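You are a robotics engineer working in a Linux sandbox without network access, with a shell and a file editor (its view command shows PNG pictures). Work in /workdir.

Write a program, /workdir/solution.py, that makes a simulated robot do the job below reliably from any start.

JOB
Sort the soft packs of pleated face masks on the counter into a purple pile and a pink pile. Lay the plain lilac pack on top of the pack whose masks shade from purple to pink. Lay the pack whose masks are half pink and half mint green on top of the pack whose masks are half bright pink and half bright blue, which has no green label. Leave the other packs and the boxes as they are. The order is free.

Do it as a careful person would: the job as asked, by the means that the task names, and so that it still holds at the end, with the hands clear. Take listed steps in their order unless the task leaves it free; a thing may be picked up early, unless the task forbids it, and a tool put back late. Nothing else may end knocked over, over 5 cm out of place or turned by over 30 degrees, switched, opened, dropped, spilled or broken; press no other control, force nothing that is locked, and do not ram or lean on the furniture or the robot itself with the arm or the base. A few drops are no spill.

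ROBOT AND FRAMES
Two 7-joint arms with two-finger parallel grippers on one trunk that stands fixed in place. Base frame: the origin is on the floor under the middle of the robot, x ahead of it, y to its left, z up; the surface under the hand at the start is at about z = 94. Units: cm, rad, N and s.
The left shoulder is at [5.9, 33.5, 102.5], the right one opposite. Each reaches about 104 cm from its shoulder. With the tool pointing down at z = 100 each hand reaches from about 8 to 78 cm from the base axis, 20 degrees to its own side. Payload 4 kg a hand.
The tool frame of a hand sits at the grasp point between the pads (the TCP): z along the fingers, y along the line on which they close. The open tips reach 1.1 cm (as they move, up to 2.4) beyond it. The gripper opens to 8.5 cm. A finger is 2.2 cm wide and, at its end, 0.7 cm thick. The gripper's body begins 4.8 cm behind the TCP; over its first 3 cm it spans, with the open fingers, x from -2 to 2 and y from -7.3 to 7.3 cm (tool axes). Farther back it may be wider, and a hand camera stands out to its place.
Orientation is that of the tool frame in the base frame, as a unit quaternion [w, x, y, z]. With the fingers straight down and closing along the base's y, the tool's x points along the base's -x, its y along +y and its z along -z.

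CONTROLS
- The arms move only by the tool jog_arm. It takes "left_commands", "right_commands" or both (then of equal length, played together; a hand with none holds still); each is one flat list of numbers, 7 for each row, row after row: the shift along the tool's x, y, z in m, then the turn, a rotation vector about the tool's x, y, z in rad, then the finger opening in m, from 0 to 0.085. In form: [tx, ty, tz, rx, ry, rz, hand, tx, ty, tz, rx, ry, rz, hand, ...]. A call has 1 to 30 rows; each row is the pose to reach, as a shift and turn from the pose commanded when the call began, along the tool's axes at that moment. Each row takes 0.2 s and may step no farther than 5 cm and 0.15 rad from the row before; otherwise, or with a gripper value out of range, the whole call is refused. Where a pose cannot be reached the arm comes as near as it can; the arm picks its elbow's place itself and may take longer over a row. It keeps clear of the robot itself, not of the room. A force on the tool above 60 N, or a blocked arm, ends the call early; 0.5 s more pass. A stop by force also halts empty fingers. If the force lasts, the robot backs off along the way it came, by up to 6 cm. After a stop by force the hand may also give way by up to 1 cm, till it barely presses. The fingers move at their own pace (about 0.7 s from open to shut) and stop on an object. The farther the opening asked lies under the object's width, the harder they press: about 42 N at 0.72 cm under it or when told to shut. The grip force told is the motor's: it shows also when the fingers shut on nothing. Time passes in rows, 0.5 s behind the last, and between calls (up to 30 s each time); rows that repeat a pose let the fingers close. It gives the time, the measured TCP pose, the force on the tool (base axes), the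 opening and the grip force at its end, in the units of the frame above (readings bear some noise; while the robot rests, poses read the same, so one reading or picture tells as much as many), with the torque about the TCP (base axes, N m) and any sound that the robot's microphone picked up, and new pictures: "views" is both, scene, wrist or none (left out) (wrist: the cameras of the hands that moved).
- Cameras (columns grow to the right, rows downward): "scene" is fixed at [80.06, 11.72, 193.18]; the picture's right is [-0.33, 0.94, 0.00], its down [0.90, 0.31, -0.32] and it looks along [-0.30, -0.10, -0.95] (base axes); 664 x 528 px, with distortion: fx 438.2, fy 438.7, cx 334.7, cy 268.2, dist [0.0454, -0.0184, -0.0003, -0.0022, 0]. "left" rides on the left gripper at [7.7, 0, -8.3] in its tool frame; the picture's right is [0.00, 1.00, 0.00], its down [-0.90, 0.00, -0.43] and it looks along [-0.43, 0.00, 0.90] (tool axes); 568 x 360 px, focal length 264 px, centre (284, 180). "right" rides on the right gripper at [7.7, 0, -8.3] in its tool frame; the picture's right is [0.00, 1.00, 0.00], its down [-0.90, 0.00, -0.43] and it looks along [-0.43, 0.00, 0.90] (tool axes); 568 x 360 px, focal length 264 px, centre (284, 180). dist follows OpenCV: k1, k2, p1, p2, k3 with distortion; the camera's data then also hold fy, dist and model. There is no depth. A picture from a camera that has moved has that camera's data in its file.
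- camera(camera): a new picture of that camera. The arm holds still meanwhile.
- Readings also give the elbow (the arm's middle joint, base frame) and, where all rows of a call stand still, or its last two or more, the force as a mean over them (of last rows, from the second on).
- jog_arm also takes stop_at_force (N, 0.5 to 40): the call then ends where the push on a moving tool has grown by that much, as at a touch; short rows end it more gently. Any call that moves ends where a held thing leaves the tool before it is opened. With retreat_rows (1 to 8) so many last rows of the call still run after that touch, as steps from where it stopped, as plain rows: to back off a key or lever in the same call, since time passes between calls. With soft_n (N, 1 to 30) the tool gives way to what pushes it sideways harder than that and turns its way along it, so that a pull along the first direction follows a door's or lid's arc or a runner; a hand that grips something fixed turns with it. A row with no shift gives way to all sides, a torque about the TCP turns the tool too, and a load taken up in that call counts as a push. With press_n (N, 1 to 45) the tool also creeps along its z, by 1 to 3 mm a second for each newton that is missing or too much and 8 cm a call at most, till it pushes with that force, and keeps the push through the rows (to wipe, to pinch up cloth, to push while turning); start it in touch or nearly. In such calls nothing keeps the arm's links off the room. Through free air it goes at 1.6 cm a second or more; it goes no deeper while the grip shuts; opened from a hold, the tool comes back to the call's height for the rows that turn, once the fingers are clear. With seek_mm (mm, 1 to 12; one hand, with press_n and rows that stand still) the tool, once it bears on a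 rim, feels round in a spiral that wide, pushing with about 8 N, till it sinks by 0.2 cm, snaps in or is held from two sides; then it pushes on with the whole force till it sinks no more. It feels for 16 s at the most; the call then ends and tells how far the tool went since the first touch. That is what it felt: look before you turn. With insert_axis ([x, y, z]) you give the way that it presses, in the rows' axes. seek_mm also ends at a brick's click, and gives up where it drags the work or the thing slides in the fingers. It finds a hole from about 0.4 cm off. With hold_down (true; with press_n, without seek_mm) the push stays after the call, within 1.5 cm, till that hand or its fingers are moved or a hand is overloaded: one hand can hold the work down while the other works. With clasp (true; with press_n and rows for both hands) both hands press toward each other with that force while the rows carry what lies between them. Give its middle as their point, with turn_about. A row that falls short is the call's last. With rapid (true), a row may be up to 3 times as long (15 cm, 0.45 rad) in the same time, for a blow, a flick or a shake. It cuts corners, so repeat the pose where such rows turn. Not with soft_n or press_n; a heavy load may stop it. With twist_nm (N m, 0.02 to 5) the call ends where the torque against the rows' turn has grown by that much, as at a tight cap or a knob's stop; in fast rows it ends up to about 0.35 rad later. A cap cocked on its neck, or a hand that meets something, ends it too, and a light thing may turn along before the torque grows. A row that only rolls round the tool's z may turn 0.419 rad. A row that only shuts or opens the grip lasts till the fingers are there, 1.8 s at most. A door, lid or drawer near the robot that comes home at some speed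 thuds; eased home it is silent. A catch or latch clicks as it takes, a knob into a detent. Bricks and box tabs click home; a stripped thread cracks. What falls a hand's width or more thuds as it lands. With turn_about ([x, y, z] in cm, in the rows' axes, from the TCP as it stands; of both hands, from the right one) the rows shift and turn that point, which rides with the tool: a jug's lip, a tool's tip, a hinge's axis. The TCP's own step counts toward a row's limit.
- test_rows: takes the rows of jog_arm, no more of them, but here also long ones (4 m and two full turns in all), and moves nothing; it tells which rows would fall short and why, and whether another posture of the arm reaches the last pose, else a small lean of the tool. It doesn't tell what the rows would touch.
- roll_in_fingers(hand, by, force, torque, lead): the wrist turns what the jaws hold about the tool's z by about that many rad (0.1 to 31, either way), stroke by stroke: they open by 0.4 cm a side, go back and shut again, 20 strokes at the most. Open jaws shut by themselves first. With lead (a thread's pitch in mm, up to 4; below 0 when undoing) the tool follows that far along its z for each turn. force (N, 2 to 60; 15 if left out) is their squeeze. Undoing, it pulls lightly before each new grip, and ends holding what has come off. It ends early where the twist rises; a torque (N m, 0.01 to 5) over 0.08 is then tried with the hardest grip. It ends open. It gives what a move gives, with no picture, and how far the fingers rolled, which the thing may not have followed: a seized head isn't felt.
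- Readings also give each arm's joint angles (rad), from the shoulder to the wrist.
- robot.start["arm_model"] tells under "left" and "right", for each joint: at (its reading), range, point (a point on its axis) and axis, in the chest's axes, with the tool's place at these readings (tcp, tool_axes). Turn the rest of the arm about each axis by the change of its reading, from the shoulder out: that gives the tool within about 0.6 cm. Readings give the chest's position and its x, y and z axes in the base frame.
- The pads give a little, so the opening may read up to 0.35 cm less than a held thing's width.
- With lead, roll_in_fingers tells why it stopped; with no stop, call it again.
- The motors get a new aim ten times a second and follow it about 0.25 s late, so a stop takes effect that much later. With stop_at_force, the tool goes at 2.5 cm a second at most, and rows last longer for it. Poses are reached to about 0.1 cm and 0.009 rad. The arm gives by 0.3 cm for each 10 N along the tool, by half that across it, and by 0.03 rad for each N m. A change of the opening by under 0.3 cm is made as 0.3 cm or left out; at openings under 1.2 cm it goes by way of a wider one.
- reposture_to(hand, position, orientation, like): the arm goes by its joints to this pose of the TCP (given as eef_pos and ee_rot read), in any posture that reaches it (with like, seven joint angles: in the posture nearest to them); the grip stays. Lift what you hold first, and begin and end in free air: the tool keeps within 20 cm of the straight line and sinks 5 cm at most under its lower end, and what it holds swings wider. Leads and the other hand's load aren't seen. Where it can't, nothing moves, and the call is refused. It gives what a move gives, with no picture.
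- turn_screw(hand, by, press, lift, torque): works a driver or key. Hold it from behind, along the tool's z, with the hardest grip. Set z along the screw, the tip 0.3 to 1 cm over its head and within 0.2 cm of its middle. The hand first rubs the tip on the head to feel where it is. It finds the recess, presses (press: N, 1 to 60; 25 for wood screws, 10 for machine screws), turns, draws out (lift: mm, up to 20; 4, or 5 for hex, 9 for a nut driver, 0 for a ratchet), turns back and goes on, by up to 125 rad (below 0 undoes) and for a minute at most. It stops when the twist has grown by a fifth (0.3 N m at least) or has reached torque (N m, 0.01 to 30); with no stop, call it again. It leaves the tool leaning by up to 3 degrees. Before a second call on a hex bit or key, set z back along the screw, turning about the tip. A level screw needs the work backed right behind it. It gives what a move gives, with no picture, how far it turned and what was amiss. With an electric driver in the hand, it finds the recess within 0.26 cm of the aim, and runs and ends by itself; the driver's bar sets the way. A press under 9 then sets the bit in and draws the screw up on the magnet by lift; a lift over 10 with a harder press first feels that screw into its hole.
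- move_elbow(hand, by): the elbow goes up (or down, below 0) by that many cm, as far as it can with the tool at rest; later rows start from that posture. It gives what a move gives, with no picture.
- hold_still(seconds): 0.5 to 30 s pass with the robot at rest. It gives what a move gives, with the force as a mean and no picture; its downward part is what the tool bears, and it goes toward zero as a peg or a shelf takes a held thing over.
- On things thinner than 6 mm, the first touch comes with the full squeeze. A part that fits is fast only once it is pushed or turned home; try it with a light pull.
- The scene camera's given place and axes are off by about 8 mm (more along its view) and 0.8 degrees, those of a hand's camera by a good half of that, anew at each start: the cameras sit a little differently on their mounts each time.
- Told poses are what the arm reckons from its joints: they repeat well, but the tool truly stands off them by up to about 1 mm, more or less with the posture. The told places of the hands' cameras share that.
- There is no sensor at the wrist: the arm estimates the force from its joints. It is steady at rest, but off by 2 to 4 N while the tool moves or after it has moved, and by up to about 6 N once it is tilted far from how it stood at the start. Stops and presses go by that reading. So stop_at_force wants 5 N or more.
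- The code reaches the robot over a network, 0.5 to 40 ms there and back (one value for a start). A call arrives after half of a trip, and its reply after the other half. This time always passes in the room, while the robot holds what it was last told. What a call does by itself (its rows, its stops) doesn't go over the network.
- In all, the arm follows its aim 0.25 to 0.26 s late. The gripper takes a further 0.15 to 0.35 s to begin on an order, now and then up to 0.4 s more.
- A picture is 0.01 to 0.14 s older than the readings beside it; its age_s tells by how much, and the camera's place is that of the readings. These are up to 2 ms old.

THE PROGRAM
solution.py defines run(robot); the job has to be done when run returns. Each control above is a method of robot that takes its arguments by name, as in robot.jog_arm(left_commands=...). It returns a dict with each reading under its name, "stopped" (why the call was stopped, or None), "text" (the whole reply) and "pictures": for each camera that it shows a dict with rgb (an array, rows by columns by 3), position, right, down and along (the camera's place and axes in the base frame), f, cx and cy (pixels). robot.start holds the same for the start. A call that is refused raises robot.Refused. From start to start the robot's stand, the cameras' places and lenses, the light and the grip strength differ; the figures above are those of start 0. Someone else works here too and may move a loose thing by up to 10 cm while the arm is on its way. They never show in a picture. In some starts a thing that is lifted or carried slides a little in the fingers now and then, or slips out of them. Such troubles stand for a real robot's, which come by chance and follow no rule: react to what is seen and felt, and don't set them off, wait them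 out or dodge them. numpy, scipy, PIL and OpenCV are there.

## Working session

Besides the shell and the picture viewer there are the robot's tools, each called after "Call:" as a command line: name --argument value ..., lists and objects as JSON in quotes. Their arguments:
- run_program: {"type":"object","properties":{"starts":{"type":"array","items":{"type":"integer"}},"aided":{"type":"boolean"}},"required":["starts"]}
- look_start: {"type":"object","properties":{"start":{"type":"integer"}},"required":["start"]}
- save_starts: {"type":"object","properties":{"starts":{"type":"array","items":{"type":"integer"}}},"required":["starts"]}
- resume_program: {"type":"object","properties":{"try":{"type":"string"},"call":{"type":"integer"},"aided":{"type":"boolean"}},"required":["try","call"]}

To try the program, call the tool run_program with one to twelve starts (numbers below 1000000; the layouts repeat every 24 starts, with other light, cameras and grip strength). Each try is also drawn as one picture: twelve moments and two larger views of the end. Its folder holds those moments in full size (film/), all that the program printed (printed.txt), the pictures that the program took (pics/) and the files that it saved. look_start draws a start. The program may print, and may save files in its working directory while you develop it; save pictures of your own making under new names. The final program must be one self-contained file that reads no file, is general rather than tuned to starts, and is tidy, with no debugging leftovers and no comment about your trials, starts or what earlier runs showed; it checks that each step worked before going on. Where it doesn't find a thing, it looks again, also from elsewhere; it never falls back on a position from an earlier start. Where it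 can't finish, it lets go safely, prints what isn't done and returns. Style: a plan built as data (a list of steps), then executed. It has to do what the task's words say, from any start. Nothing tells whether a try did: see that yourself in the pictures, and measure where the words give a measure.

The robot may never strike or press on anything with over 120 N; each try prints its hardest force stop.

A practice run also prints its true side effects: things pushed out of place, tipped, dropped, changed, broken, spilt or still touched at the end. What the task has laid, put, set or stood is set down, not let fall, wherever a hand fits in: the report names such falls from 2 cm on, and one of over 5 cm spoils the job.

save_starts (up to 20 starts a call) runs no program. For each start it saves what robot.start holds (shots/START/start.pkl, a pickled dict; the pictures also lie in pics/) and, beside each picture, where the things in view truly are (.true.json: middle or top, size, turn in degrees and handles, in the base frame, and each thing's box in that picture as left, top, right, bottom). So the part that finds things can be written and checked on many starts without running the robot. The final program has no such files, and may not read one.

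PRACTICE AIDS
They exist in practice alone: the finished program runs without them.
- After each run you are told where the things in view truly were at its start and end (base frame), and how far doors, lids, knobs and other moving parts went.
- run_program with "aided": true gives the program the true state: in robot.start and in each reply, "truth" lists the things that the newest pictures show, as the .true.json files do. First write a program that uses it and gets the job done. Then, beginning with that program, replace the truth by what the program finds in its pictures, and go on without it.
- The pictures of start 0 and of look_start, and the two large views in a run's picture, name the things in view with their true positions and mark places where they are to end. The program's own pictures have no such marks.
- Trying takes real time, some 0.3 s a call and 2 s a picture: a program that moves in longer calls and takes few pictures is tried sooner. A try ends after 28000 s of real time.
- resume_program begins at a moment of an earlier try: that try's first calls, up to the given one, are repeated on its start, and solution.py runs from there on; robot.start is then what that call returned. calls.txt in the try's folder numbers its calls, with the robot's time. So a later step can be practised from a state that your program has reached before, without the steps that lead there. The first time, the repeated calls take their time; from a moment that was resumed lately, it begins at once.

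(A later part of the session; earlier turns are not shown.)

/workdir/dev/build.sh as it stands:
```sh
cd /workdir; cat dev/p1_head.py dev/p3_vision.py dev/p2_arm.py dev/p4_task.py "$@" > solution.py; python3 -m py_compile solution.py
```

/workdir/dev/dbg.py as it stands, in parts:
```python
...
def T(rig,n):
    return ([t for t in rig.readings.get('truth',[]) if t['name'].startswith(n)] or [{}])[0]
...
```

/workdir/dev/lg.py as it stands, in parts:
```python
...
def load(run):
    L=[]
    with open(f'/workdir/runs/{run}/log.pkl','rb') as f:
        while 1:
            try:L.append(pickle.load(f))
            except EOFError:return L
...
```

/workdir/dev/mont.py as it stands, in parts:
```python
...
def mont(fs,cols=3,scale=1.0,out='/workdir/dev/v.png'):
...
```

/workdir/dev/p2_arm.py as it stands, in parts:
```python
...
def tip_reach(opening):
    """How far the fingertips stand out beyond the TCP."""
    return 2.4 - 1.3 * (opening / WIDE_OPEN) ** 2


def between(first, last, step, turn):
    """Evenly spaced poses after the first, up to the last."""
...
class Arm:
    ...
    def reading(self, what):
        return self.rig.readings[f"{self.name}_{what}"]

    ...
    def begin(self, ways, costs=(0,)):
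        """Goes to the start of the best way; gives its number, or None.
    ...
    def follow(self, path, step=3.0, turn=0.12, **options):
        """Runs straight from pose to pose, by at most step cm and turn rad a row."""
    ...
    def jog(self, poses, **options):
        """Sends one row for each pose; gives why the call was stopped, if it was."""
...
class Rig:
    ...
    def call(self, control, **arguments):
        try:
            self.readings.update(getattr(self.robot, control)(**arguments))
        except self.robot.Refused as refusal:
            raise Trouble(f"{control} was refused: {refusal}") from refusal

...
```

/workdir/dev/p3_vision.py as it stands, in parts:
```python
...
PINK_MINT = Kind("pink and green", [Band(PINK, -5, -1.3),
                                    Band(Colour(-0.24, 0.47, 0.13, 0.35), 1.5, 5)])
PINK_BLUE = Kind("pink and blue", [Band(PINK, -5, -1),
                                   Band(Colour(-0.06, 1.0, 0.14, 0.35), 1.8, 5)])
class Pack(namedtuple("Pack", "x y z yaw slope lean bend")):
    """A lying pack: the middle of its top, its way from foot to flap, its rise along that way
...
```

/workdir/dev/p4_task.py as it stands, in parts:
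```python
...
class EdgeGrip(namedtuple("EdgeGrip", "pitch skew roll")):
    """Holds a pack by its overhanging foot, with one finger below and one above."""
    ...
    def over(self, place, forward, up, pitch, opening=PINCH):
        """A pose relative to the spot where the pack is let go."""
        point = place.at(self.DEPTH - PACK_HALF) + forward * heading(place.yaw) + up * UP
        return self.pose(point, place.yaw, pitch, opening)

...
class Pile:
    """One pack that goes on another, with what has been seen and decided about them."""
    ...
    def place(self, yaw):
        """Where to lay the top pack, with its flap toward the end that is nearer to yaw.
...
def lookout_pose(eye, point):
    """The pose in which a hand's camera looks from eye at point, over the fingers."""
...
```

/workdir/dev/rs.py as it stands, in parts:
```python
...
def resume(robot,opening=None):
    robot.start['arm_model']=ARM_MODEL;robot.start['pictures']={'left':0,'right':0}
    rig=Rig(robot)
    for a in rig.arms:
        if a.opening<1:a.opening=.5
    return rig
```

Call:
run_program --starts '[51,53,54,56,57,58,59,60]' --aided true

```text
start 51: the program ran to its end; ended at 117 s after 65 calls; force stops 0; side effects: none; picture: runs/041_start51/film.png
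truly, at the start (base frame, cm): lilac mask pack middle [40.0, 17.0, 101.3], turned -90.0 degrees; purple and pink mask pack middle [71.6, -9.8, 96.2], turned 23.0 degrees; pink and green mask pack middle [40.1, -11.0, 100.5], turned -90.0 degrees; pink and blue mask pack middle [78.2, 16.3, 96.0], turned 101.0 degrees; soap box middle [38.5, 17.0, 99.1], turned -90.0 degrees; soap box middle [45.5, 17.0, 99.1], turned -90.0 degrees; pink sweets box middle [38.5, -11.0, 96.7], turned 0.0 degrees; soap box middle [38.5, 17.0, 95.7], turned -90.0 degrees; berry chew bar middle [40.5, -11.0, 95.2], turned 0.0 degrees; berry chew bar middle [43.0, -11.0, 95.2], turned 1.0 degrees; soap box middle [45.5, 17.0, 95.7], turned -90.0 degrees; kitchen scale tare button middle [45.9, 37.5, 95.9], slid to -0.0 (shut 0.0, open 0.2); kitchen scale middle [54.5, 43.0, 94.9], turned -90.0 degrees; green-label mask pack middle [72.0, -2.1, 95.5], turned 6.0 degrees
truly, at the end (base frame, cm): lilac mask pack middle [72.6, -10.6, 97.4]; purple and pink mask pack middle [71.3, -9.9, 96.1], turned 24.0 degrees; pink and green mask pack middle [78.9, 17.0, 97.0]; pink and blue mask pack middle [78.0, 16.6, 95.9], turned 101.0 degrees; kitchen scale tare button middle [45.9, 37.5, 95.9], slid to -0.0 (shut 0.0, open 0.2); kitchen scale middle [54.5, 43.0, 94.9], turned -90.0 degrees; soap box middle [45.5, 17.0, 99.1], turned -90.0 degrees; soap box middle [38.5, 17.0, 99.1], turned -90.0 degrees; soap box middle [45.5, 17.0, 95.7], turned -90.0 degrees; soap box middle [38.5, 17.0, 95.7], turned -90.0 degrees; pink sweets box middle [38.5, -11.0, 96.7], turned 0.0 degrees
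truly, parts that move: kitchen scale tare button slides from 0 (shut) to 2 (open) mm: -0 at the start, -0 to -0 on the way, -0 at the end
carry failed: the purple and pink pack is out of this grip's reach
Done: the lilac pack on the purple and pink pack.
Done: the pink and green pack on the pink and blue pack.

start 53: the program ran to its end; ended at 117 s after 60 calls; force stops 0; side effects: none; picture: runs/041_start53/film.png
truly, at the start (base frame, cm): lilac mask pack middle [35.0, 17.0, 101.3], turned -90.0 degrees; purple and pink mask pack middle [66.6, -9.8, 96.2], turned 23.0 degrees; pink and green mask pack middle [35.1, -11.0, 100.5], turned -90.0 degrees; pink and blue mask pack middle [73.2, 16.3, 96.0], turned 101.0 degrees; soap box middle [33.5, 17.0, 99.1], turned -90.0 degrees; soap box middle [40.5, 17.0, 99.1], turned -90.0 degrees; pink sweets box middle [33.5, -11.0, 96.7], turned 0.0 degrees; berry chew bar middle [35.5, -11.0, 95.2], turned 0.0 degrees; berry chew bar middle [33.0, -11.0, 95.2], turned -1.0 degrees; berry chew bar middle [38.0, -11.0, 95.2], turned 1.0 degrees; soap box middle [33.5, 17.0, 95.7], turned -90.0 degrees; soap box middle [40.5, 17.0, 95.7], turned -90.0 degrees; kitchen scale tare button middle [40.9, 37.5, 95.9], slid to -0.0 (shut 0.0, open 0.2); kitchen scale middle [49.5, 43.0, 94.9], turned -90.0 degrees; green-label mask pack middle [67.0, -2.1, 95.5], turned 6.0 degrees; green-label mask pack middle [69.4, 27.8, 95.2], turned 95.0 degrees
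truly, at the end (base frame, cm): lilac mask pack middle [68.2, -9.2, 97.6]; purple and pink mask pack middle [66.4, -9.9, 96.1], turned 24.0 degrees; pink and green mask pack middle [73.8, 15.6, 97.1]; pink and blue mask pack middle [73.0, 16.6, 96.0], turned 100.0 degrees; kitchen scale tare button middle [40.9, 37.5, 95.9], slid to -0.0 (shut 0.0, open 0.2); kitchen scale middle [49.5, 43.0, 94.9], turned -90.0 degrees; soap box middle [40.5, 17.0, 99.1], turned -90.0 degrees; soap box middle [33.5, 17.0, 99.1], turned -90.0 degrees; soap box middle [40.5, 17.0, 95.7], turned -90.0 degrees; soap box middle [33.5, 17.0, 95.7], turned -90.0 degrees
truly, parts that move: kitchen scale tare button slides from 0 (shut) to 2 (open) mm: -0 at the start, -0 to -0 on the way, -0 at the end
Done: the lilac pack on the purple and pink pack.
Done: the pink and green pack on the pink and blue pack.

start 54: the program ran to its end; ended at 348 s after 146 calls; force stops 0; side effects: masks pinkblue tipped; masks pinkblue was pushed out of place; masks pinkgreen is still touched; picture: runs/041_start54/film.png
truly, at the start (base frame, cm): lilac mask pack middle [45.0, 17.0, 101.3], turned -90.0 degrees; purple and pink mask pack middle [76.6, -9.8, 96.2], turned 23.0 degrees; pink and green mask pack middle [45.1, -11.0, 100.5], turned -90.0 degrees; pink and blue mask pack middle [83.2, 16.3, 96.0], turned 101.0 degrees; soap box middle [43.5, 17.0, 99.1], turned -90.0 degrees; soap box middle [43.5, 17.0, 95.7], turned -90.0 degrees; pink sweets box middle [43.5, -11.0, 96.7], turned 0.0 degrees; soap box middle [50.5, 17.0, 99.1], turned -90.0 degrees; berry chew bar middle [43.0, -11.0, 95.2], turned -1.0 degrees; berry chew bar middle [45.5, -11.0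, 95.2], turned 0.0 degrees; soap box middle [50.5, 17.0, 95.7], turned -90.0 degrees; berry chew bar middle [48.0, -11.0, 95.2], turned 1.0 degrees; kitchen scale tare button middle [50.9, 37.5, 95.9], slid to -0.0 (shut 0.0, open 0.2); kitchen scale middle [59.5, 43.0, 94.9], turned -90.0 degrees
truly, at the end (base frame, cm): lilac mask pack middle [75.6, -12.0, 96.8]; purple and pink mask pack middle [74.3, -11.6, 95.4], turned 26.0 degrees; pink and green mask pack middle [42.1, 44.5, 129.7]; pink and blue mask pack middle [41.8, 47.2, 119.4]; kitchen scale tare button middle [50.9, 37.5, 95.9], slid to -0.0 (shut 0.0, open 0.2); kitchen scale middle [59.5, 43.0, 94.9], turned -90.0 degrees; soap box middle [43.5, 17.0, 99.1], turned -90.0 degrees; soap box middle [50.5, 17.0, 99.1], turned -90.0 degrees; soap box middle [43.5, 17.0, 95.7], turned -90.0 degrees; soap box middle [50.5, 17.0, 95.7], turned -90.0 degrees; pink sweets box middle [43.5, -11.0, 96.7], turned 0.0 degrees
truly, parts that move: kitchen scale tare button slides from 0 (shut) to 2 (open) mm: -0 at the start, -0 to -0 on the way, -0 at the end
let_go failed: the pink and green pack clings to the fingers
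take failed: the fingers caught no fold of the pink and green pack
take failed: the fingers caught no fold of the pink and green pack
take failed: the fingers caught no fold of the pink and green pack
take_aim failed: the right hand cannot reach its lookout
survey failed: the left hand cannot reach its lookout
Done: the lilac pack on the purple and pink pack.
NOT done: the pink and green pack on the pink and blue pack.

start 56: the program ran to its end; ended at 119 s after 67 calls; force stops 0; side effects: none; picture: runs/041_start56/film.png
truly, at the start (base frame, cm): lilac mask pack middle [40.0, 22.0, 101.3], turned -90.0 degrees; purple and pink mask pack middle [71.6, -4.8, 96.2], turned 23.0 degrees; pink and green mask pack middle [40.1, -6.0, 100.5], turned -90.0 degrees; pink and blue mask pack middle [78.2, 21.3, 96.0], turned 101.0 degrees; soap box middle [45.5, 22.0, 99.1], turned -90.0 degrees; berry chew bar middle [43.0, -6.0, 95.2], turned 1.0 degrees; pink sweets box middle [38.5, -6.0, 96.7], turned 0.0 degrees; berry chew bar middle [40.5, -6.0, 95.2], turned 0.0 degrees; berry chew bar middle [38.0, -6.0, 95.2], turned -1.0 degrees; soap box middle [38.5, 22.0, 95.7], turned -90.0 degrees; soap box middle [45.5, 22.0, 95.7], turned -90.0 degrees; kitchen scale tare button middle [45.9, 42.5, 95.9], slid to -0.0 (shut 0.0, open 0.2); green-label mask pack middle [72.0, 2.9, 95.5], turned 6.0 degrees; kitchen scale middle [54.5, 48.0, 94.9], turned -90.0 degrees; green-label mask pack middle [74.4, 32.8, 95.2], turned 95.0 degrees; kids mask pack middle [83.2, -6.2, 96.4], turned 128.0 degrees
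truly, at the end (base frame, cm): lilac mask pack middle [72.6, -3.7, 96.8]; purple and pink mask pack middle [71.2, -4.4, 95.3]; pink and green mask pack middle [78.5, 20.5, 97.0]; pink and blue mask pack middle [77.3, 21.0, 95.9], turned 97.0 degrees; kitchen scale tare button middle [45.9, 42.5, 95.9], slid to -0.0 (shut 0.0, open 0.2); kitchen scale middle [54.5, 48.0, 94.9], turned -90.0 degrees; soap box middle [45.5, 22.0, 99.1], turned -90.0 degrees; soap box middle [38.5, 22.0, 99.1], turned -90.0 degrees; soap box middle [45.5, 22.0, 95.7], turned -90.0 degrees; soap box middle [38.5, 22.0, 95.7], turned -90.0 degrees
truly, parts that move: kitchen scale tare button slides from 0 (shut) to 2 (open) mm: -0 at the start, -0 to -0 on the way, -0 at the end
carry failed: the purple and pink pack is out of this grip's reach
Done: the lilac pack on the purple and pink pack.
Done: the pink and green pack on the pink and blue pack.

start 57: the program ran to its end; ended at 134 s after 65 calls; force stops 0; side effects: none; picture: runs/041_start57/film.png
truly, at the start (base frame, cm): lilac mask pack middle [35.0, 17.0, 101.3], turned -90.0 degrees; purple and pink mask pack middle [66.6, -9.8, 96.2], turned 23.0 degrees; pink and green mask pack middle [35.1, -11.0, 100.5], turned -90.0 degrees; pink and blue mask pack middle [73.2, 16.3, 96.0], turned 101.0 degrees; soap box middle [40.5, 17.0, 99.1], turned -90.0 degrees; soap box middle [33.5, 17.0, 99.1], turned -90.0 degrees; soap box middle [40.5, 17.0, 95.7], turned -90.0 degrees; soap box middle [33.5, 17.0, 95.7], turned -90.0 degrees; pink sweets box middle [33.5, -11.0, 96.7], turned 0.0 degrees; kitchen scale tare button middle [40.9, 37.5, 95.9], slid to -0.0 (shut 0.0, open 0.2);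 kitchen scale middle [49.5, 43.0, 94.9], turned -90.0 degrees; green-label mask pack middle [69.4, 27.8, 95.2], turned 95.0 degrees; green-label mask pack middle [67.0, -2.1, 95.5], turned 6.0 degrees; kids mask pack middle [78.2, -11.2, 96.4], turned 128.0 degrees; kids mask pack middle [73.7, -42.8, 94.6], turned 76.0 degrees; white mask pack middle [82.1, 18.7, 95.8], turned -170.0 degrees
truly, at the end (base frame, cm): lilac mask pack middle [66.2, -10.0, 97.5]; purple and pink mask pack middle [66.3, -9.9, 96.1], turned 24.0 degrees; pink and green mask pack middle [73.2, 15.3, 97.0]; pink and blue mask pack middle [73.0, 16.6, 95.9], turned 100.0 degrees; kitchen scale tare button middle [40.9, 37.5, 95.9], slid to -0.0 (shut 0.0, open 0.2); kitchen scale middle [49.5, 43.0, 94.9], turned -90.0 degrees; soap box middle [40.5, 17.0, 99.1], turned -90.0 degrees; soap box middle [33.5, 17.0, 99.1], turned -90.0 degrees; soap box middle [40.5, 17.0, 95.7], turned -90.0 degrees; soap box middle [33.5, 17.0, 95.7], turned -90.0 degrees
truly, parts that move: kitchen scale tare button slides from 0 (shut) to 2 (open) mm: -0 at the start, -0 to -0 on the way, -0 at the end
Done: the lilac pack on the purple and pink pack.
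Done: the pink and green pack on the pink and blue pack.

start 58: the program ran to its end; ended at 120 s after 61 calls; force stops 0; side effects: none; picture: runs/041_start58/film.png
truly, at the start (base frame, cm): lilac mask pack middle [45.0, 17.0, 101.3], turned -90.0 degrees; purple and pink mask pack middle [76.6, -9.8, 96.2], turned 23.0 degrees; pink and green mask pack middle [45.1, -11.0, 100.5], turned -90.0 degrees; pink and blue mask pack middle [83.2, 16.3, 96.0], turned 101.0 degrees; pink sweets box middle [43.5, -11.0, 96.7], turned 0.0 degrees; soap box middle [43.5, 17.0, 99.1], turned -90.0 degrees; berry chew bar middle [45.5, -11.0, 95.2], turned 0.0 degrees; berry chew bar middle [48.0, -11.0, 95.2], turned 1.0 degrees; soap box middle [43.5, 17.0, 95.7], turned -90.0 degrees; soap box middle [50.5, 17.0, 99.1], turned -90.0 degrees; soap box middle [50.5, 17.0, 95.7], turned -90.0 degrees; kitchen scale tare button middle [50.9, 37.5, 95.9], slid to -0.0 (shut 0.0, open 0.2); kitchen scale middle [59.5, 43.0, 94.9], turned -90.0 degrees
truly, at the end (base frame, cm): lilac mask pack middle [75.3, -9.5, 97.8]; purple and pink mask pack middle [76.4, -9.9, 96.1], turned 23.0 degrees; pink and green mask pack middle [81.1, 14.6, 96.8]; pink and blue mask pack middle [83.0, 16.6, 96.0], turned 101.0 degrees; kitchen scale tare button middle [50.9, 37.5, 95.9], slid to -0.0 (shut 0.0, open 0.2); kitchen scale middle [59.5, 43.0, 94.9], turned -90.0 degrees; soap box middle [43.5, 17.0, 99.1], turned -90.0 degrees; soap box middle [50.5, 17.0, 99.1], turned -90.0 degrees; soap box middle [43.5, 17.0, 95.7], turned -90.0 degrees; soap box middle [50.5, 17.0, 95.7], turned -90.0 degrees; pink sweets box middle [43.5, -11.0, 96.7],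 turned 0.0 degrees
truly, parts that move: kitchen scale tare button slides from 0 (shut) to 2 (open) mm: -0 at the start, -0 to -0 on the way, -0 at the end
Done: the lilac pack on the purple and pink pack.
Done: the pink and green pack on the pink and blue pack.

start 59: the program ran to its end; ended at 122 s after 62 calls; force stops 0; side effects: none; picture: runs/041_start59/film.png
truly, at the start (base frame, cm): lilac mask pack middle [40.0, 17.0, 101.3], turned -90.0 degrees; purple and pink mask pack middle [71.6, -9.8, 96.2], turned 23.0 degrees; pink and green mask pack middle [40.1, -11.0, 100.5], turned -90.0 degrees; pink and blue mask pack middle [78.2, 16.3, 96.0], turned 101.0 degrees; soap box middle [38.5, 17.0, 99.1], turned -90.0 degrees; soap box middle [45.5, 17.0, 99.1], turned -90.0 degrees; pink sweets box middle [38.5, -11.0, 96.7], turned 0.0 degrees; berry chew bar middle [43.0, -11.0, 95.2], turned 1.0 degrees; berry chew bar middle [40.5, -11.0, 95.2], turned 0.0 degrees; berry chew bar middle [38.0, -11.0, 95.2], turned -1.0 degrees; soap box middle [38.5, 17.0, 95.7], turned -90.0 degrees; soap box middle [45.5, 17.0, 95.7], turned -90.0 degrees; kitchen scale tare button middle [45.9, 37.5, 95.9], slid to -0.0 (shut 0.0, open 0.2); kitchen scale middle [54.5, 43.0, 94.9], turned -90.0 degrees; green-label mask pack middle [72.0, -2.1, 95.5], turned 6.0 degrees; green-label mask pack middle [74.4, 27.8, 95.2], turned 95.0 degrees
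truly, at the end (base frame, cm): lilac mask pack middle [69.7, -10.7, 97.3]; purple and pink mask pack middle [71.4, -9.9, 96.1], turned 23.0 degrees; pink and green mask pack middle [78.5, 15.7, 97.1]; pink and blue mask pack middle [78.0, 16.6, 96.0], turned 101.0 degrees; kitchen scale tare button middle [45.9, 37.5, 95.9], slid to -0.0 (shut 0.0, open 0.2); kitchen scale middle [54.5, 43.0, 94.9], turned -90.0 degrees; soap box middle [45.5, 17.0, 99.1], turned -90.0 degrees; soap box middle [38.5, 17.0, 99.1], turned -90.0 degrees; soap box middle [45.5, 17.0, 95.7], turned -90.0 degrees; soap box middle [38.5, 17.0, 95.7], turned -90.0 degrees; pink sweets box middle [38.5, -11.0, 96.7], turned 0.0 degrees
truly, parts that move: kitchen scale tare button slides from 0 (shut) to 2 (open) mm: -0 at the start, -0 to -0 on the way, -0 at the end
Done: the lilac pack on the purple and pink pack.
Done: the pink and green pack on the pink and blue pack.

start 60: the program ran to its end; ended at 119 s after 62 calls; force stops 0; side effects: none; picture: runs/041_start60/film.png
truly, at the start (base frame, cm): lilac mask pack middle [40.0, 22.0, 101.3], turned -90.0 degrees; purple and pink mask pack middle [71.6, -4.8, 96.2], turned 23.0 degrees; pink and green mask pack middle [40.1, -6.0, 100.5], turned -90.0 degrees; pink and blue mask pack middle [78.2, 21.3, 96.0], turned 101.0 degrees; soap box middle [45.5, 22.0, 99.1], turned -90.0 degrees; pink sweets box middle [38.5, -6.0, 96.7], turned 0.0 degrees; soap box middle [45.5, 22.0, 95.7], turned -90.0 degrees; kitchen scale tare button middle [45.9, 42.5, 95.9], slid to -0.0 (shut 0.0, open 0.2); soap box middle [38.5, 22.0, 95.7], turned -90.0 degrees; kitchen scale middle [54.5, 48.0, 94.9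], turned -90.0 degrees; green-label mask pack middle [72.0, 2.9, 95.5], turned 6.0 degrees; green-label mask pack middle [74.4, 32.8, 95.2], turned 95.0 degrees; kids mask pack middle [83.2, -6.2, 96.4], turned 128.0 degrees
truly, at the end (base frame, cm): lilac mask pack middle [70.8, -6.0, 97.1]; purple and pink mask pack middle [71.4, -4.9, 96.1], turned 24.0 degrees; pink and green mask pack middle [77.1, 21.0, 96.9]; pink and blue mask pack middle [78.1, 21.6, 96.0], turned 100.0 degrees; kitchen scale tare button middle [45.9, 42.5, 95.9], slid to -0.0 (shut 0.0, open 0.2); kitchen scale middle [54.5, 48.0, 94.9], turned -90.0 degrees; soap box middle [45.5, 22.0, 99.1], turned -90.0 degrees; soap box middle [38.5, 22.0, 99.1], turned -90.0 degrees; soap box middle [45.5, 22.0, 95.7], turned -90.0 degrees; soap box middle [38.5, 22.0, 95.7], turned -90.0 degrees
truly, parts that move: kitchen scale tare button slides from 0 (shut) to 2 (open) mm: -0 at the start, -0 to -0 on the way, -0 at the end
Done: the lilac pack on the purple and pink pack.
Done: the pink and green pack on the pink and blue pack.
```

```bash
cd /workdir && python3 dev/ly.py 041 | cut -c1-420; sed -n '/GRIP right/,$p' runs/041_start54/trace.txt | cut -c1-150 | head -64
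```

```text
041_start51 l [ 42   0 180] | d 2.7 p -2
041_start53 l [42  0  0] | d 2.9 p -3 | lay d 2.8 p -8 e -0.1 2.1 6 | lay d 2.8 p -10 e -0.2 2.0 6 | END 0.1 1.9 7 | END 0.1 1.9 7
041_start54 l [ 42   0 180][65  0][65  0][65  0][65  0] | d 3.1 p 4 | lay d 3.0 p 2 e 1.1 1.1 -1 | lay d 3.0 p 2 e 0.6 0.9 -2 | END 1.0 0.9 -4 | END 1.1 0.8 -4 | d -15.0 p 27
041_start56 l [ 50   0 180] | d 2.4 p -1
041_start57 l [42  0  0] | d 3.2 p 2 | lay d 3.0 p 1 e -0.4 0.1 -4 | lay d 2.9 p -1 e -0.6 0.1 -4 | END -0.1 0.0 -4 | END -0.1 0.0 -4
041_start58 l [ 42   0 180] | d 2.5 p -5 | lay d 2.3 p -5 e -0.3 -0.3 -10 | lay d 2.2 p -4 e -0.6 -0.3 -10 | END -0.7 -0.9 -12 | END -0.6 -0.8 -12
041_start59 l [ 42   0 180] | d 2.9 p 1 | lay d 2.8 p -10 e -0.3 -1.4 -15 | lay d 2.7 p -9 e -0.5 -1.5 -14 | END 0.1 -1.9 -14 | END 0.1 -1.8 -14
041_start60 l [ 50   0 180] | d 2.6 p -9 | lay d 2.5 p -5 e 0.7 -0.7 -10 | lay d 2.5 p -4 e 0.4 -0.9 -9 | END 0.8 -1.1 -10 | END 0.9 -1.0 -10
041_start51 r [35  0  0] | d 2.8 p 2 | lay d 2.5 p 0 e 1.5 0.2 1 | lay d 2.7 p -0 e 0.5 0.3 1 | END 1.2 0.3 2 | END 1.1 0.3 2
041_start53 r [42  0  0] | d 3.0 p 1 | lay d 2.8 p 3 e 1.3 -1.0 -2 | lay d 2.8 p 3 e 0.2 -1.0 -2 | END 0.6 -1.1 -1 | END 0.7 -1.2 -1
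041_start54 r [35  0  0] | d 3.0 p -9 | lay d 3.5 p 4 e 0.6 -0.4 -7 | lay d 3.3 p 4 e -0.2 -0.3 -4 | END -5.8 0.1 -2 | END -5.8 0.1 -2 | lay d 5.5 p 9 e -5.8 0.1 -2 | lay d 6.4 p 9 e -5.8 0.1 -2 | lay d 7.6 p 6 e -5.8 0.1 -2 | lay d 0.5 p 7 e -5.8 0.1 -2 | lay d 0.3 p 7 e -5.8 0.1 -2 | lay d 6.4 p 9 e -5.7 -0.0 -2 | lay d 7.8 p 6 e -5.7 -0.0 -2 | lay d 0.4 p 7 e -5.7 -0.0 -2 | lay d 0.2 p 6 e -5.7 -0.0 -2 | lay d 6.5
041_start56 r [50  0  0] | d 2.9 p 7 | lay d 2.7 p -0 e 1.9 -0.9 -3 | lay d 2.7 p 1 e 0.8 -0.8 -2 | END 1.1 -0.7 -2 | END 1.1 -0.7 -2
041_start57 r [50  0  0] | d 2.4 p 7 | lay d 2.0 p 2 e 2.5 0.0 -2 | lay d 1.9 p 10 e 1.2 -1.6 -8 | lay d 2.2 p 15 e -0.6 -1.4 -9 | END -0.1 -1.3 -9 | END -0.1 -1.3 -9
041_start58 r [35  0  0] | d 3.4 p 4 | lay d 3.2 p 7 e 0.1 -2.1 -9 | lay d 3.2 p 6 e -0.7 -1.8 -7 | END -2.2 -1.5 -10 | END -2.2 -1.5 -10
041_start59 r [35  0  0] | d 3.6 p -1 | lay d 3.5 p 0 e 1.0 -1.0 2 | lay d 3.4 p 1 e -0.1 -0.9 2 | END 0.4 -0.9 3 | END 0.4 -1.0 3
041_start60 r [50  0  0] | d 3.5 p 1 | lay d 3.1 p -2 e -0.7 -0.4 1 | lay d 3.1 p -1 e -1.5 -0.3 1 | END -1.1 -0.3 1 | END -1.1 -0.3 1
GRIP right EdgeGrip [35  0  0]
   fit 35 pink and green [ 45.5 -11.1  99.8   1.1] [ 0.02 -0.07 -0.14  9.    0.77  0.69] foot [ 33.07 -11.35 100.21]
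36 take jog_ 75.6 right [ 38.1 -15.4 108.6] op 8.53 F [-1.6, 0.9, -0.4] 
   fit 38 pink and green [ 45.7 -11.   99.8   0.4] [ 0.02 -0.07 -0.14  9.    0.67  0.75] foot [ 33.2  -11.07 100.21]
39 take jog_ 77.7 right [ 33.1 -11.1 101.7] op 8.53 F [-0.1, -0.5, -0.7] 
   fit 40 pink and green [ 45.2 -10.8 101.    0.4] [ 0.02 -0.03 -0.14  9.    0.71  0.49] foot [ 32.75 -10.85 101.33]
41 take jog_ 79.0 right [ 36.5 -10.8 102.9] op 8.53 F [-1.5, -0.3, -2.4] 
42 take jog_ 83.4 right [ 33.4 -10.9 103.2] op 0.13 F [2.2, -0.4, -2.1] 
43 lift jog_ 88.5 right [ 51.6 -10.7 126.8] op 0.13 F [0.2, 3.0, -2.2] 
   fit 44 pink and green [86.  22.9 97.4  9.5] [ 0.04 -0.02  0.31  9.    0.21] foot [73.84 20.85 95.59]
45 carry repo 96.2 right [ 80.6  15.9 129.3] op 0.17 F [0.4, 1.5, -1.0] 
   fit 47 pink and blue [  83.1   16.8   96.3 -169.6] [-0.09  0.03 -0.06  9.    0.77  0.29] foot [95.38 19.01 97.69]
48 lay jog_ 103.0 right [ 73.8  15.  104.1] op 0.17 F [-0.9, -0.2, -1.7] 
49 lay jog_ 104.5 right [72.  14.6 98.8] op 0.17 F [-0.2, 1.2, -1.7] 
   fit 50 pink and green [83.  16.7 97.4  6.7] [ 0.09 -0.03 -0.5   9.    0.61] foot [70.96 15.33 98.33]
51 let_go jog_ 106.8 right [73.  14.7 99.8] op 4.51 F [0.4, -0.7, -1.1] 
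52 let_go jog_ 108.0 right [ 65.8  13.4 100.2] op 4.51 F [0.9, -1.2, 0.4] 
   fit 53 pink and green [76.9 16.6 97.4  5.7] [ 0.09 -0.03 -0.5   9.    0.54] foot [64.78 15.4  98.33]
54 let_go jog_ 110.6 right [64.2 13.2 99.3] op 0.44 F [-1.4, -0.4, -1.4] 
55 let_go jog_ 115.7 right [ 80.9  16.1 121.5] op 0.44 F [-0.8, 1.1, -2.3] 
56 lay jog_ 122.3 right [ 72.5  14.8 101. ] op 0.44 F [0.2, 0.1, -1.0] 
57 lay jog_ 123.2 right [72.  14.5 98.9] op 0.44 F [0.9, 0.6, -0.9] 
   fit 58 pink and green [77.1 16.7 97.4  4.4] [ 0.09 -0.03 -0.5   9.    0.45] foot [65.01 15.72 98.33]
59 lay jog_ 125.5 right [ 73.1  14.8 102.9] op 4.03 F [-0.3, -0.7, 0.0] 
60 lay jog_ 126.5 right [ 65.6  13.5 102.6] op 4.03 F [-0.6, 1.8, -1.5] 
   fit 61 pink and green [76.9 16.5 97.4  8.3] [ 0.09 -0.03 -0.5   9.    0.58] foot [64.84 14.77 98.33]
62 lay jog_ 128.9 right [ 64.8  13.2 101. ] op 0.48 F [-0.3, 2.5, -1.7] 
63 lay jog_ 133.8 right [ 82.5  16.4 121.7] op 0.48 F [1.6, 2.5, -2.7] 
64 lay jog_ 140.3 right [72.  14.7 98.9] op 0.48 F [-0.8, 2.2, -0.4] 
   fit 65 pink and green [76.9 16.5 97.4  8.3] [ 0.09 -0.03 -0.5   9.    0.46] foot [64.83 14.8  98.33]
66 lay jog_ 143.3 right [ 73.1  14.8 102.9] op 4.07 F [-2.1, 0.7, -2.6] 
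67 lay jog_ 144.3 right [ 65.6  13.5 102.5] op 4.07 F [0.1, 0.7, -0.5] 
   fit 68 pink and green [76.8 16.5 97.4  8.4] [ 0.09 -0.03 -0.5   9.    0.59] foot [64.82 14.78 98.33]
69 lay jog_ 146.7 right [ 64.7  13.2 101.1] op 0.57 F [1.4, 0.4, -1.7] 
70 lay jog_ 152.2 right [ 82.4  16.6 121.8] op 0.57 F [0.1, 1.2, -1.6] 
71 lay jog_ 159.5 right [72.1 14.5 98.7] op 0.57 F [-0.1, 2.5, -1.3] 
   fit 72 pink and green [76.9 16.6 97.4  8.3] [ 0.09 -0.03 -0.5   9.    0.46] foot [64.83 14.81 98.33]
73 free_hand jog_ 160.4 right [71.9 14.6 99. ] op 0.57 F [1.7, 1.1, -0.9] 
74 free_hand jog_ 162.6 right [73.  14.8 99.7] op 4.47 F [-1.9, -0.3, -0.5] 
75 free_hand jog_ 163.7 right [ 65.9  13.4 100.2] op 4.47 F [-0.5, 1.4, -1.2] 
76 free_hand jog_ 166.4 right [ 65.   13.3 116.4] op 4.47 F [-0.9, 0.8, -0.2] 
77 survey jog_ 167.7 right [ 65.   13.3 117. ] op 8.48 F [-0.2, -0.5, -0.5] 
78 survey repo 171.5 right [ 42.9 -41.6 129. ] op 8.48 F [-1.4, 3.3, 1.0] 
   fit 80 pink and green [77.5 16.1 96.7  8. ] [ 0.1  -0.07 -0.02  9.    0.72  0.63] foot [65.15 14.33 95.5 ]
81 choose_grip repo 180.2 left [ 74.5  15.7 116.2] op 8.53 F [-0.6, 0.1, 0.8] 
GRIP left TopGrip [65  0]
   fit 83 pink and green [77.2 15.6 97.   9. ] [ 0.1  -0.05 -0.11  9.    0.84  0.66] foot [64.83 13.68 96.21]
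84 take jog_ 182.9 left [74.4 15.1 99.9] op 7.2 F [0.6, -0.3, 0.5] 
85 take jog_ 186.9 left [74.3 15.2 96.7] op 6.93 F [0.8, 0.7, 1.8] 
86 take jog_ 196.2 left [74.1 15.1 96.8] op 0.0 F [1.1, 0.6, 7.5] 
87 take jog_ 198.7 left [74.2 15.2 97.2] op 6.99 F [0.1, 0.7, 0.1] 
88 survey jog_ 200.1 left [ 72.1  14.9 101.8] op 6.99 F [0.1, 0.6, 0.4] 
89 survey jog_ 201.8 left [ 72.2  14.8 116.9] op 8.32 F [0.6, 0.0, 0.2] 
90 survey repo 206.9 left [ 42.8  45.9 128.9] op 8.32 F [-0.1, 0.4, 1.2] 
   fit 92 pink and green [76.9 17.  95.8  6.3] [ 0.11  0.03 -0.12  9.    0.8   0.66] foot [64.47 15.61 94.92]
93 choose_grip repo 214.8 left [ 73.8  16.6 115.4] op 8.32 F [0.9, -0.6, 0.6] 
GRIP left TopGrip [65  0]
   fit 95 pink and green [76.6 16.7 96.1  6.6] [ 0.08  0.06 -0.13  9.    0.81  0.7 ] foot [64.24 15.26 95.61]
96 take jog_ 218.1 left [73.8 16.3 98.9] op 6.93 F [-0.8, -0.1, 0.6] 
97 take jog_ 222.3 left [73.8 16.3 96.2] op 6.93 F [1.0, 0.3, 1.9] stopped in row 17 (left hand): the force on the tool changed by as much as was aske
98 take jog_ 232.0 left [73.5 16.4 96.8] op 0.0 F [1.2, 0.6, 6.2] 
99 take jog_ 235.4 left [73.8 16.3 96.7] op 7.03 F [0.3, -0.2, 1.1] 
100 survey jog_ 236.7 left [ 71.7  16.  101.2] op 7.03 F [0.9, 0.5, 0.0] 
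101 survey jog_ 238.5 left [ 71.8  16.  116.9] op 8.53 F [0.9, 0.0, -0.6] 
```

```bash
cd /workdir/dev && cat am.py rs.py xb.py xc.py; python3 lg.py 041_start54 right | sed -n 5,14p; python3 lg.py 039_start54 right | sed -n 5,13p; python3 lg.py 041_start58 right | sed -n 5,13p;python3 lg.py 041_start59 right | sed -n 5,13p
```

```text
ARM_MODEL = {'left': {'at': [-0.28885, 0.21886, -0.80791, 1.42175, 0.159, 1.56539, 2.63231], 'range': [[-3.05433, 3.05433], [-2.19911, 2.19911], [-3.05433, 3.05433], [0.03491, 2.53073], [-3.05433, 3.05433], [-2.04204, 2.04204], [-3.05433, 3.05433]], 'point': [[6.0, 33.0, -12.84], [5.85, 33.52, 0.0], [10.04, 35.43, 20.54], [14.12, 36.18, 41.17], [32.03, 25.5, 41.2], [41.27, 20.33, 41.17], [41.31, 20.32, 24.42]], 'axis': [[0.0, 0.0, -1.0], [-0.2848, 0.9586, 0.0], [0.2081, 0.0618, 0.9761], [0.4796, 0.8633, -0.1569], [0.8739, -0.4861, -0.0034], [0.4861, 0.8739, 0.0015], [0.0025, 0.0003, -1.0]], 'slides': [False, False, False, False, False, False, False], 'tcp': [41.34, 20.32, 10.22], 'tool_axes': [[-1.0, -0.0016, -0.0025], [-0.0016, 1.0, 0.0003], [0.0025, 0.0003, -1.0]]}, 'right': {'at': [0.54, 0.20211, -0.17855, 1.30132, 0.03508, 1.64096, 2.42985], 'range': [[-3.05433, 3.05433], [-2.19911, 2.19911], [-3.05433, 3.05433], [0.03491, 2.53073], [-3.05433, 3.05433], [-2.04204, 2.04204], [-3.05433, 3.05433]], 'point': [[6.0, -33.0, -12.84], [6.28, -33.46, 0.0], [10.23, -31.84, 20.61], [13.43, -29.18, 41.24], [28.75, -15.11, 42.73], [36.73, -8.19, 43.48], [36.72, -8.17, 26.74]], 'axis': [[0.0, 0.0, 1.0], [-0.5142, 0.8577, 0.0], [-0.1721, -0.1032, -0.9797], [-0.6552, 0.7546, 0.0356], [-0.7549, -0.6521, -0.0705], [-0.6537, 0.7567, 0.0007], [0.0002, -0.0007, 1.0]], 'slides': [False, False, False, False, False, False, False], 'tcp': [36.71, -8.16, 12.53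], 'tool_axes': [[-1.0, -0.0008, 0.0002], [-0.0008, 1.0, 0.0007], [-0.0002, 0.0007, -1.0]]}}
mount_error=lambda *a:np.zeros(3)
def resume(robot,opening=None):
    robot.start['arm_model']=ARM_MODEL;robot.start['pictures']={'left':0,'right':0}
    rig=Rig(robot)
    for a in rig.arms:
        if a.opening<1:a.opening=.5
    return rig
def show(rig,tag):
    rig.call('camera',camera='right');t=T(rig,'lilac');k=np.array(t['corners']);a=rig.arms[0];p=a.pose;tip=p.point+2.3*p.axes[:,2];k=k[np.argsort(np.linalg.norm(k-tip,axis=1))];f=k[:2].mean(0);e=k[0]-k[1]
    print(tag,t['centre'],'depth %.1f'%((tip-f)@p.axes[:,2]),'piv %.0f'%np.degrees(np.arctan(e@p.axes[:,2]/(e@p.axes[:,0]))),'footz %.1f'%f[2])
def setup(robot):
    rig=resume(robot);STEP[0]='let_go';p=Pile(LILAC,PURPLE_PINK);p.bottom=Pack(71.7,-10.2,96.4,114.1,.14,-.23,0);return rig,rig.arms[0],EdgeGrip(35,4,180),p.place(-66)
def run(robot):
    rig,a,g,P=setup(robot);o=lambda *r:g.over(P,*r)
    a.follow([o(-.3,1.4,38,3)]*4,step=1.5);show(rig,'open')
    a.jog(between(a.pose,o(-1,1.4,48,4),1,.07));show(rig,'tilt48')
    a.jog(between(a.pose,o(-1.3,1.4,54,4.5),1,.07));show(rig,'tilt54')
    a.jog([o(-8.5,1.8,54,4.5)]*2,rapid=True);show(rig,'out')
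33 choose 74 [ 34.8 -10.9 118. ] 8.53 c [ 10.3  -0.2 -17.5]
36 take 76 [ 40.1 -15.4 107.2] 8.53 c [ 5.1  4.3 -6.7]
39 take 78 [ 35.1 -11.  100.4] 8.53 c [10.  -0.   0.1]
41 take 79 [ 38.4 -10.7 101.5] 8.53 c [ 6.7 -0.3 -1. ]
42 take 83 [ 35.4 -10.9 101.8] 0.13 c [ 9.4 -0.1 -1.5] flap [21.8 -0.4 -3.3] foot [-2.7  5.9  1.2] [-2.7 -6.   1.1] 103.4
43 lift 88 [ 53.8 -10.7 126. ] 0.13 c [ 5.1  2.6 -7.3] flap [  9.4   5.3 -17.3] foot [-3.5  5.5  1.8] [-2.4 -5.9 -0.5] 128.1
45 carry 96 [ 82.9  16.3 128.7] 0.17 c [ 4.2  0.7 -8. ] flap [  8.3   1.5 -19.4] foot [-3.1  5.9  1. ] [-4.3 -4.7  0.3] 130.0
48 lay 103 [ 75.7  15.3 102.6] 0.17 c [ 8.1 -0.6 -3.2] flap [20.  -2.1 -4.8] foot [-2.2  5.9  2.4] [-3.6 -5.   1.9] 105.2
49 lay 104 [73.9 14.9 97.4] 0.17 c [ 9.1 -0.4  0. ] flap [21.5 -1.   0.6] foot [-2.6  6.   1.4] [-3.1 -5.   2. ] 99.7
51 let_go 107 [74.4 15.  97.8] 4.51 c [ 9.2 -0.3 -0.6] flap [21.6 -0.9 -0. ] foot [-3.1  6.2 -0.1] [-3.7 -5.7  0.4] 98.5
35 take 66 [ 40.2 -15.2 107. ] 8.53 c [ 4.9  4.1 -6.5]
38 take 68 [ 35.3 -11.  100.2] 8.53 c [9.8 0.1 0.3]
40 take 70 [ 38.9 -10.9 101. ] 8.53 c [ 6.2  0.2 -0.5]
41 take 74 [ 35.8 -10.7 101.5] 0.17 c [ 9.  -0.  -1.2] flap [21.2  0.7 -2.9] foot [-3.3  5.5  1.5] [-2.9 -6.5  1.8] 103.6
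42 lift 79 [ 54.1 -11.6 125.8] 0.17 c [ 4.5  0.4 -7.3] flap [  9.5   1.3 -18.4] foot [-3.7  5.4  1.4] [-3.5 -6.4  0.8] 127.5
44 carry 84 [ 89.4  17.6 120.9] 0.17 c [ 4.2  0.6 -7.3] flap [  8.1   1.6 -18.7] foot [-4.   5.5  1.5] [-3.2 -6.4  0.8] 122.7
47 lay 90 [74.1 15.3 97.4] 0.17 c [ 8.9  0.7 -0.1] flap [21.2  1.9  0.2] foot [-3.5  5.4  2. ] [-2.5 -6.5  2. ] 99.7
49 let_go 93 [74.7 15.2 97.8] 4.47 c [ 7.7  0.8 -0.4] flap [20.1  2.5 -0.2] foot [-5.1  5.5  1.4] [-3.5 -6.9  1.8] 99.9
50 let_go 94 [67.7 14.1 98.3] 4.47 c [ 7.4  1.2 -1.3] flap [19.5  3.3 -1.5] foot [-5.3  5.5  1.4] [-3.1 -6.8  2. ] 100.6
25 let_go 58 [ 43.5 -39.6 127.7] 8.51 c [ 27.6   7.7 -27.2]
34 choose 77 [ 34.8 -10.8 119.1] 8.51 c [ 10.3  -0.1 -18.6]
37 take 79 [ 39.5 -14.7 108.3] 8.51 c [ 5.6  3.6 -7.8]
40 take 81 [ 34.5 -10.5 101.4] 8.51 c [10.6 -0.4 -0.9]
42 take 82 [ 38.5 -10.5 101.2] 8.51 c [ 6.6 -0.5 -0.7]
43 take 87 [ 35.4 -10.4 101.5] 0.2 c [ 9.2 -0.7 -1.3] flap [21.5 -0.7 -2.9] foot [-2.7  5.5  1.2] [-3.  -6.5  1.4] 103.3
44 lift 92 [ 53.8 -10.6 126.1] 0.16 c [ 5.1 -1.2 -7.3] flap [ 10.4  -2.1 -18.3] foot [-2.9  5.5  0.7] [-3.6 -6.   1. ] 127.4
46 carry 100 [ 82.6  16.2 129.5] 0.16 c [ 4.7 -1.8 -7.4] flap [  8.9  -2.9 -18.6] foot [-2.3  5.5  0.5] [-4.2 -5.7  0.7] 130.5
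49 lay 106 [ 75.2  15.  103.4] 0.16 c [ 8.1 -2.1 -3.6] flap [20.  -3.9 -5.7] foot [-2.1  5.5  1.4] [-3.6 -6.1  1.7] 105.4
26 let_go 58 [ 43.5 -39.6 127.6] 8.53 c [ 26.   12.5 -27.1]
28 let_go 61 [ 43.5 -39.6 127.7] 8.53 c [ 26.   12.5 -27.2]
35 choose 79 [ 29.5 -11.5 118.6] 8.53 c [ 10.6   0.5 -18.1]
38 take 81 [ 34.5 -14.9 108. ] 8.53 c [ 5.5  4.  -7.5]
41 take 83 [ 29.8 -10.4 101.2] 8.53 c [10.3 -0.4 -0.7]
43 take 84 [ 33.7 -10.6 100.7] 8.53 c [ 6.4 -0.1 -0.2]
44 take 89 [ 30.6 -10.6 101.1] 0.32 c [ 9.  -0.1 -1. ] flap [21.3  0.2 -2.5] foot [-3.2  5.6  1.4] [-2.9 -6.7  1.6] 103.1
45 lift 95 [ 49.1 -11.3 125.9] 0.36 c [ 3.9 -0.4 -7.9] flap [  7.7  -0.3 -19.5] foot [-3.5  5.6  1.1] [-3.2 -6.6  1.4] 127.6
47 carry 101 [ 78.1  15.7 128.4] 0.36 c [ 3.7 -0.6 -7.9] flap [  7.2  -0.8 -19.6] foot [-3.6  5.6  0.9] [-3.1 -6.7  1.4] 130.1
```

```bash
cd /workdir/dev && cat > xb.py <<'E'
def show(rig,tag):
    rig.call('camera',camera='left');t=T(rig,'pink and g');a=rig.arms[1];p=a.pose;op=a.reading('opening')
    n=p.axes[:,1]*np.sign(p.axes[2,1]);tip=p.point+tip_reach(op)*p.axes[:,2]-op/2*n
    if 'corners' not in t:print(tag,t.get('centre'),tip);return
    k=np.array(t['corners']);k=k[np.argsort(np.linalg.norm(k-tip,axis=1))];f=k[:2].mean(0);e=k[0]-k[1]
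    print(tag,t['centre'],'tip',tip,'depth %.1f off %.2f'%((tip-f)@p.axes[:,2],(f-tip)@n),'piv %.0f'%np.degrees(np.arctan(e@p.axes[:,2]/(e@p.axes[:,0]))),'footz',k[:2,2])
def setup(robot):
    rig=resume(robot);STEP[0]='let_go';p=Pile(PINK_MINT,PINK_BLUE);p.bottom=Pack(83.1,16.8,96.3,-169.6,-.09,.03,0)
    rig.arms[0].begin([[[lookout_pose((71,39,108),(71,15,99))]]])
    return rig,rig.arms[1],EdgeGrip(35,0,0),p.place(10)
E
cat > xc.py <<'E'
def run(robot):
    rig,a,g,P=setup(robot);o=lambda *r:g.over(P,*r);show(rig,'held')
    a.follow([o(-.3,1.4,38,3)]*4,step=1.5);show(rig,'open')
    a.jog(between(a.pose,o(-1.3,1.4,54,4.5),1,.07));show(rig,'tilt54')
    for f in(-2.3,-3.3,-4.5):a.jog(between(a.pose,o(f,1.4,54,4.5),.5,.07));show(rig,f)
E
cd .. && sh dev/build.sh dev/dbg.py dev/am.py dev/rs.py dev/xb.py dev/xc.py
```

```text
(no output)
```

Call:
resume_program --try "041_start54" --call 50 --aided true

```text
start 54: the program ran to its end; ended at 111 s after 11 calls; force stops 0; side effects: none; picture: runs/042_start54/film.png
truly, at the start (base frame, cm): lilac mask pack middle [45.0, 17.0, 101.3], turned -90.0 degrees; purple and pink mask pack middle [76.6, -9.8, 96.2], turned 23.0 degrees; pink and green mask pack middle [45.1, -11.0, 100.5], turned -90.0 degrees; pink and blue mask pack middle [83.2, 16.3, 96.0], turned 101.0 degrees; soap box middle [43.5, 17.0, 99.1], turned -90.0 degrees; soap box middle [43.5, 17.0, 95.7], turned -90.0 degrees; pink sweets box middle [43.5, -11.0, 96.7], turned 0.0 degrees; soap box middle [50.5, 17.0, 99.1], turned -90.0 degrees; berry chew bar middle [43.0, -11.0, 95.2], turned -1.0 degrees; berry chew bar middle [45.5, -11.0, 95.2], turned 0.0 degrees; soap box middle [50.5, 17.0, 95.7], turned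 -90.0 degrees; berry chew bar middle [48.0, -11.0, 95.2], turned 1.0 degrees; kitchen scale tare button middle [50.9, 37.5, 95.9], slid to -0.0 (shut 0.0, open 0.2); kitchen scale middle [59.5, 43.0, 94.9], turned -90.0 degrees
truly, at the end (base frame, cm): lilac mask pack middle [77.5, -10.5, 97.4]; purple and pink mask pack middle [76.3, -9.9, 96.1], turned 24.0 degrees; pink and green mask pack middle [83.5, 16.3, 97.0]; pink and blue mask pack middle [83.0, 16.6, 95.9], turned 100.0 degrees; green-label mask pack middle [79.3, 28.1, 95.2], turned 96.0 degrees; green-label mask pack middle [76.9, -2.1, 95.5], turned 6.0 degrees; soap box middle [50.5, 17.0, 99.1], turned -90.0 degrees; soap box middle [50.5, 17.0, 95.7], turned -90.0 degrees; white mask pack middle [92.1, 18.7, 95.8], turned -170.0 degrees; white mask pack middle [90.7, 1.5, 95.3], turned -167.0 degrees; soap box middle [43.5, 17.0, 99.1], turned -90.0 degrees; soap box middle [43.5, 17.0, 95.7], turned -90.0 degrees; kitchen scale tare button middle [50.9, 37.5, 95.9], slid to -0.0 (shut 0.0, open 0.2); kitchen scale middle [59.5, 43.0, 94.9], turned -90.0 degrees; kids mask pack middle [88.2, -11.3, 96.4], turned 127.0 degrees; berry chew bar middle [48.0, -11.0, 95.2], turned 1.0 degrees
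truly, parts that move: kitchen scale tare button slides from 0 (shut) to 2 (open) mm: -0 at the start, -0 to -0 on the way, -0 at the end
held [82.9, 16.2, 97.4] tip [73.8 14.9 97.3] depth 3.3 off -0.21 piv 4 footz [99.4 98.9]
open [83.6, 16.3, 97.3] tip [73.4 14.8 96.8] depth 2.5 off -0.33 piv 5 footz [98.5 97.8]
tilt54 [83.6, 16.3, 97.3] tip [72.4 14.7 96.8] depth 1.6 off -0.43 piv 3 footz [98.1 97.7]
-2.3 [83.6, 16.3, 97.0] tip [71.4 14.5 96.9] depth 0.1 off -0.60 piv 7 footz [97.1 96. ]
-3.3 [83.5, 16.3, 97.0] tip [70.5 14.3 96.9] depth -0.5 off 0.22 piv 7 footz [97.2 96. ]
-4.5 [83.5, 16.3, 97.0] tip [69.2 14.2 96.9] depth -1.3 off 1.29 piv 7 footz [97.2 96. ]
```

```bash
cd /workdir/dev && cat > pz.py <<'E'
import sys;sys.path.insert(0,'/workdir/dev')
from lg import *;from mont import mont;import cv2
L=load(sys.argv[1]);x0,y0,x1,y1=map(int,sys.argv[2:6])
ims=[cv2.resize((255*(l['pic']['rgb'][y0:y1,x0:x1,::-1]/255)**.55).astype('uint8'),None,fx=2.2,fy=2.2,interpolation=cv2.INTER_CUBIC) for l in L if l['pic']]
mont(ims,3,1)
E
python3 pz.py 042_start54 170 50 370 160
cat > xc.py <<'E'
def run(robot):
    rig,a,g,P=setup(robot);o=lambda *r:g.over(P,*r)
    a.follow([o(-.3,1.4,38,3)]*4+[o(-1.3,1.4,54,4.5)],step=1.5,turn=.07);show(rig,'tilt54')
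    a.follow([o(-8.5,1.8,54,4.5)]*2,step=10,turn=.3,rapid=True);show(rig,'out')
E
cd .. && sh dev/build.sh dev/dbg.py dev/am.py dev/rs.py dev/xb.py dev/xc.py
```

```text
(no output)
```

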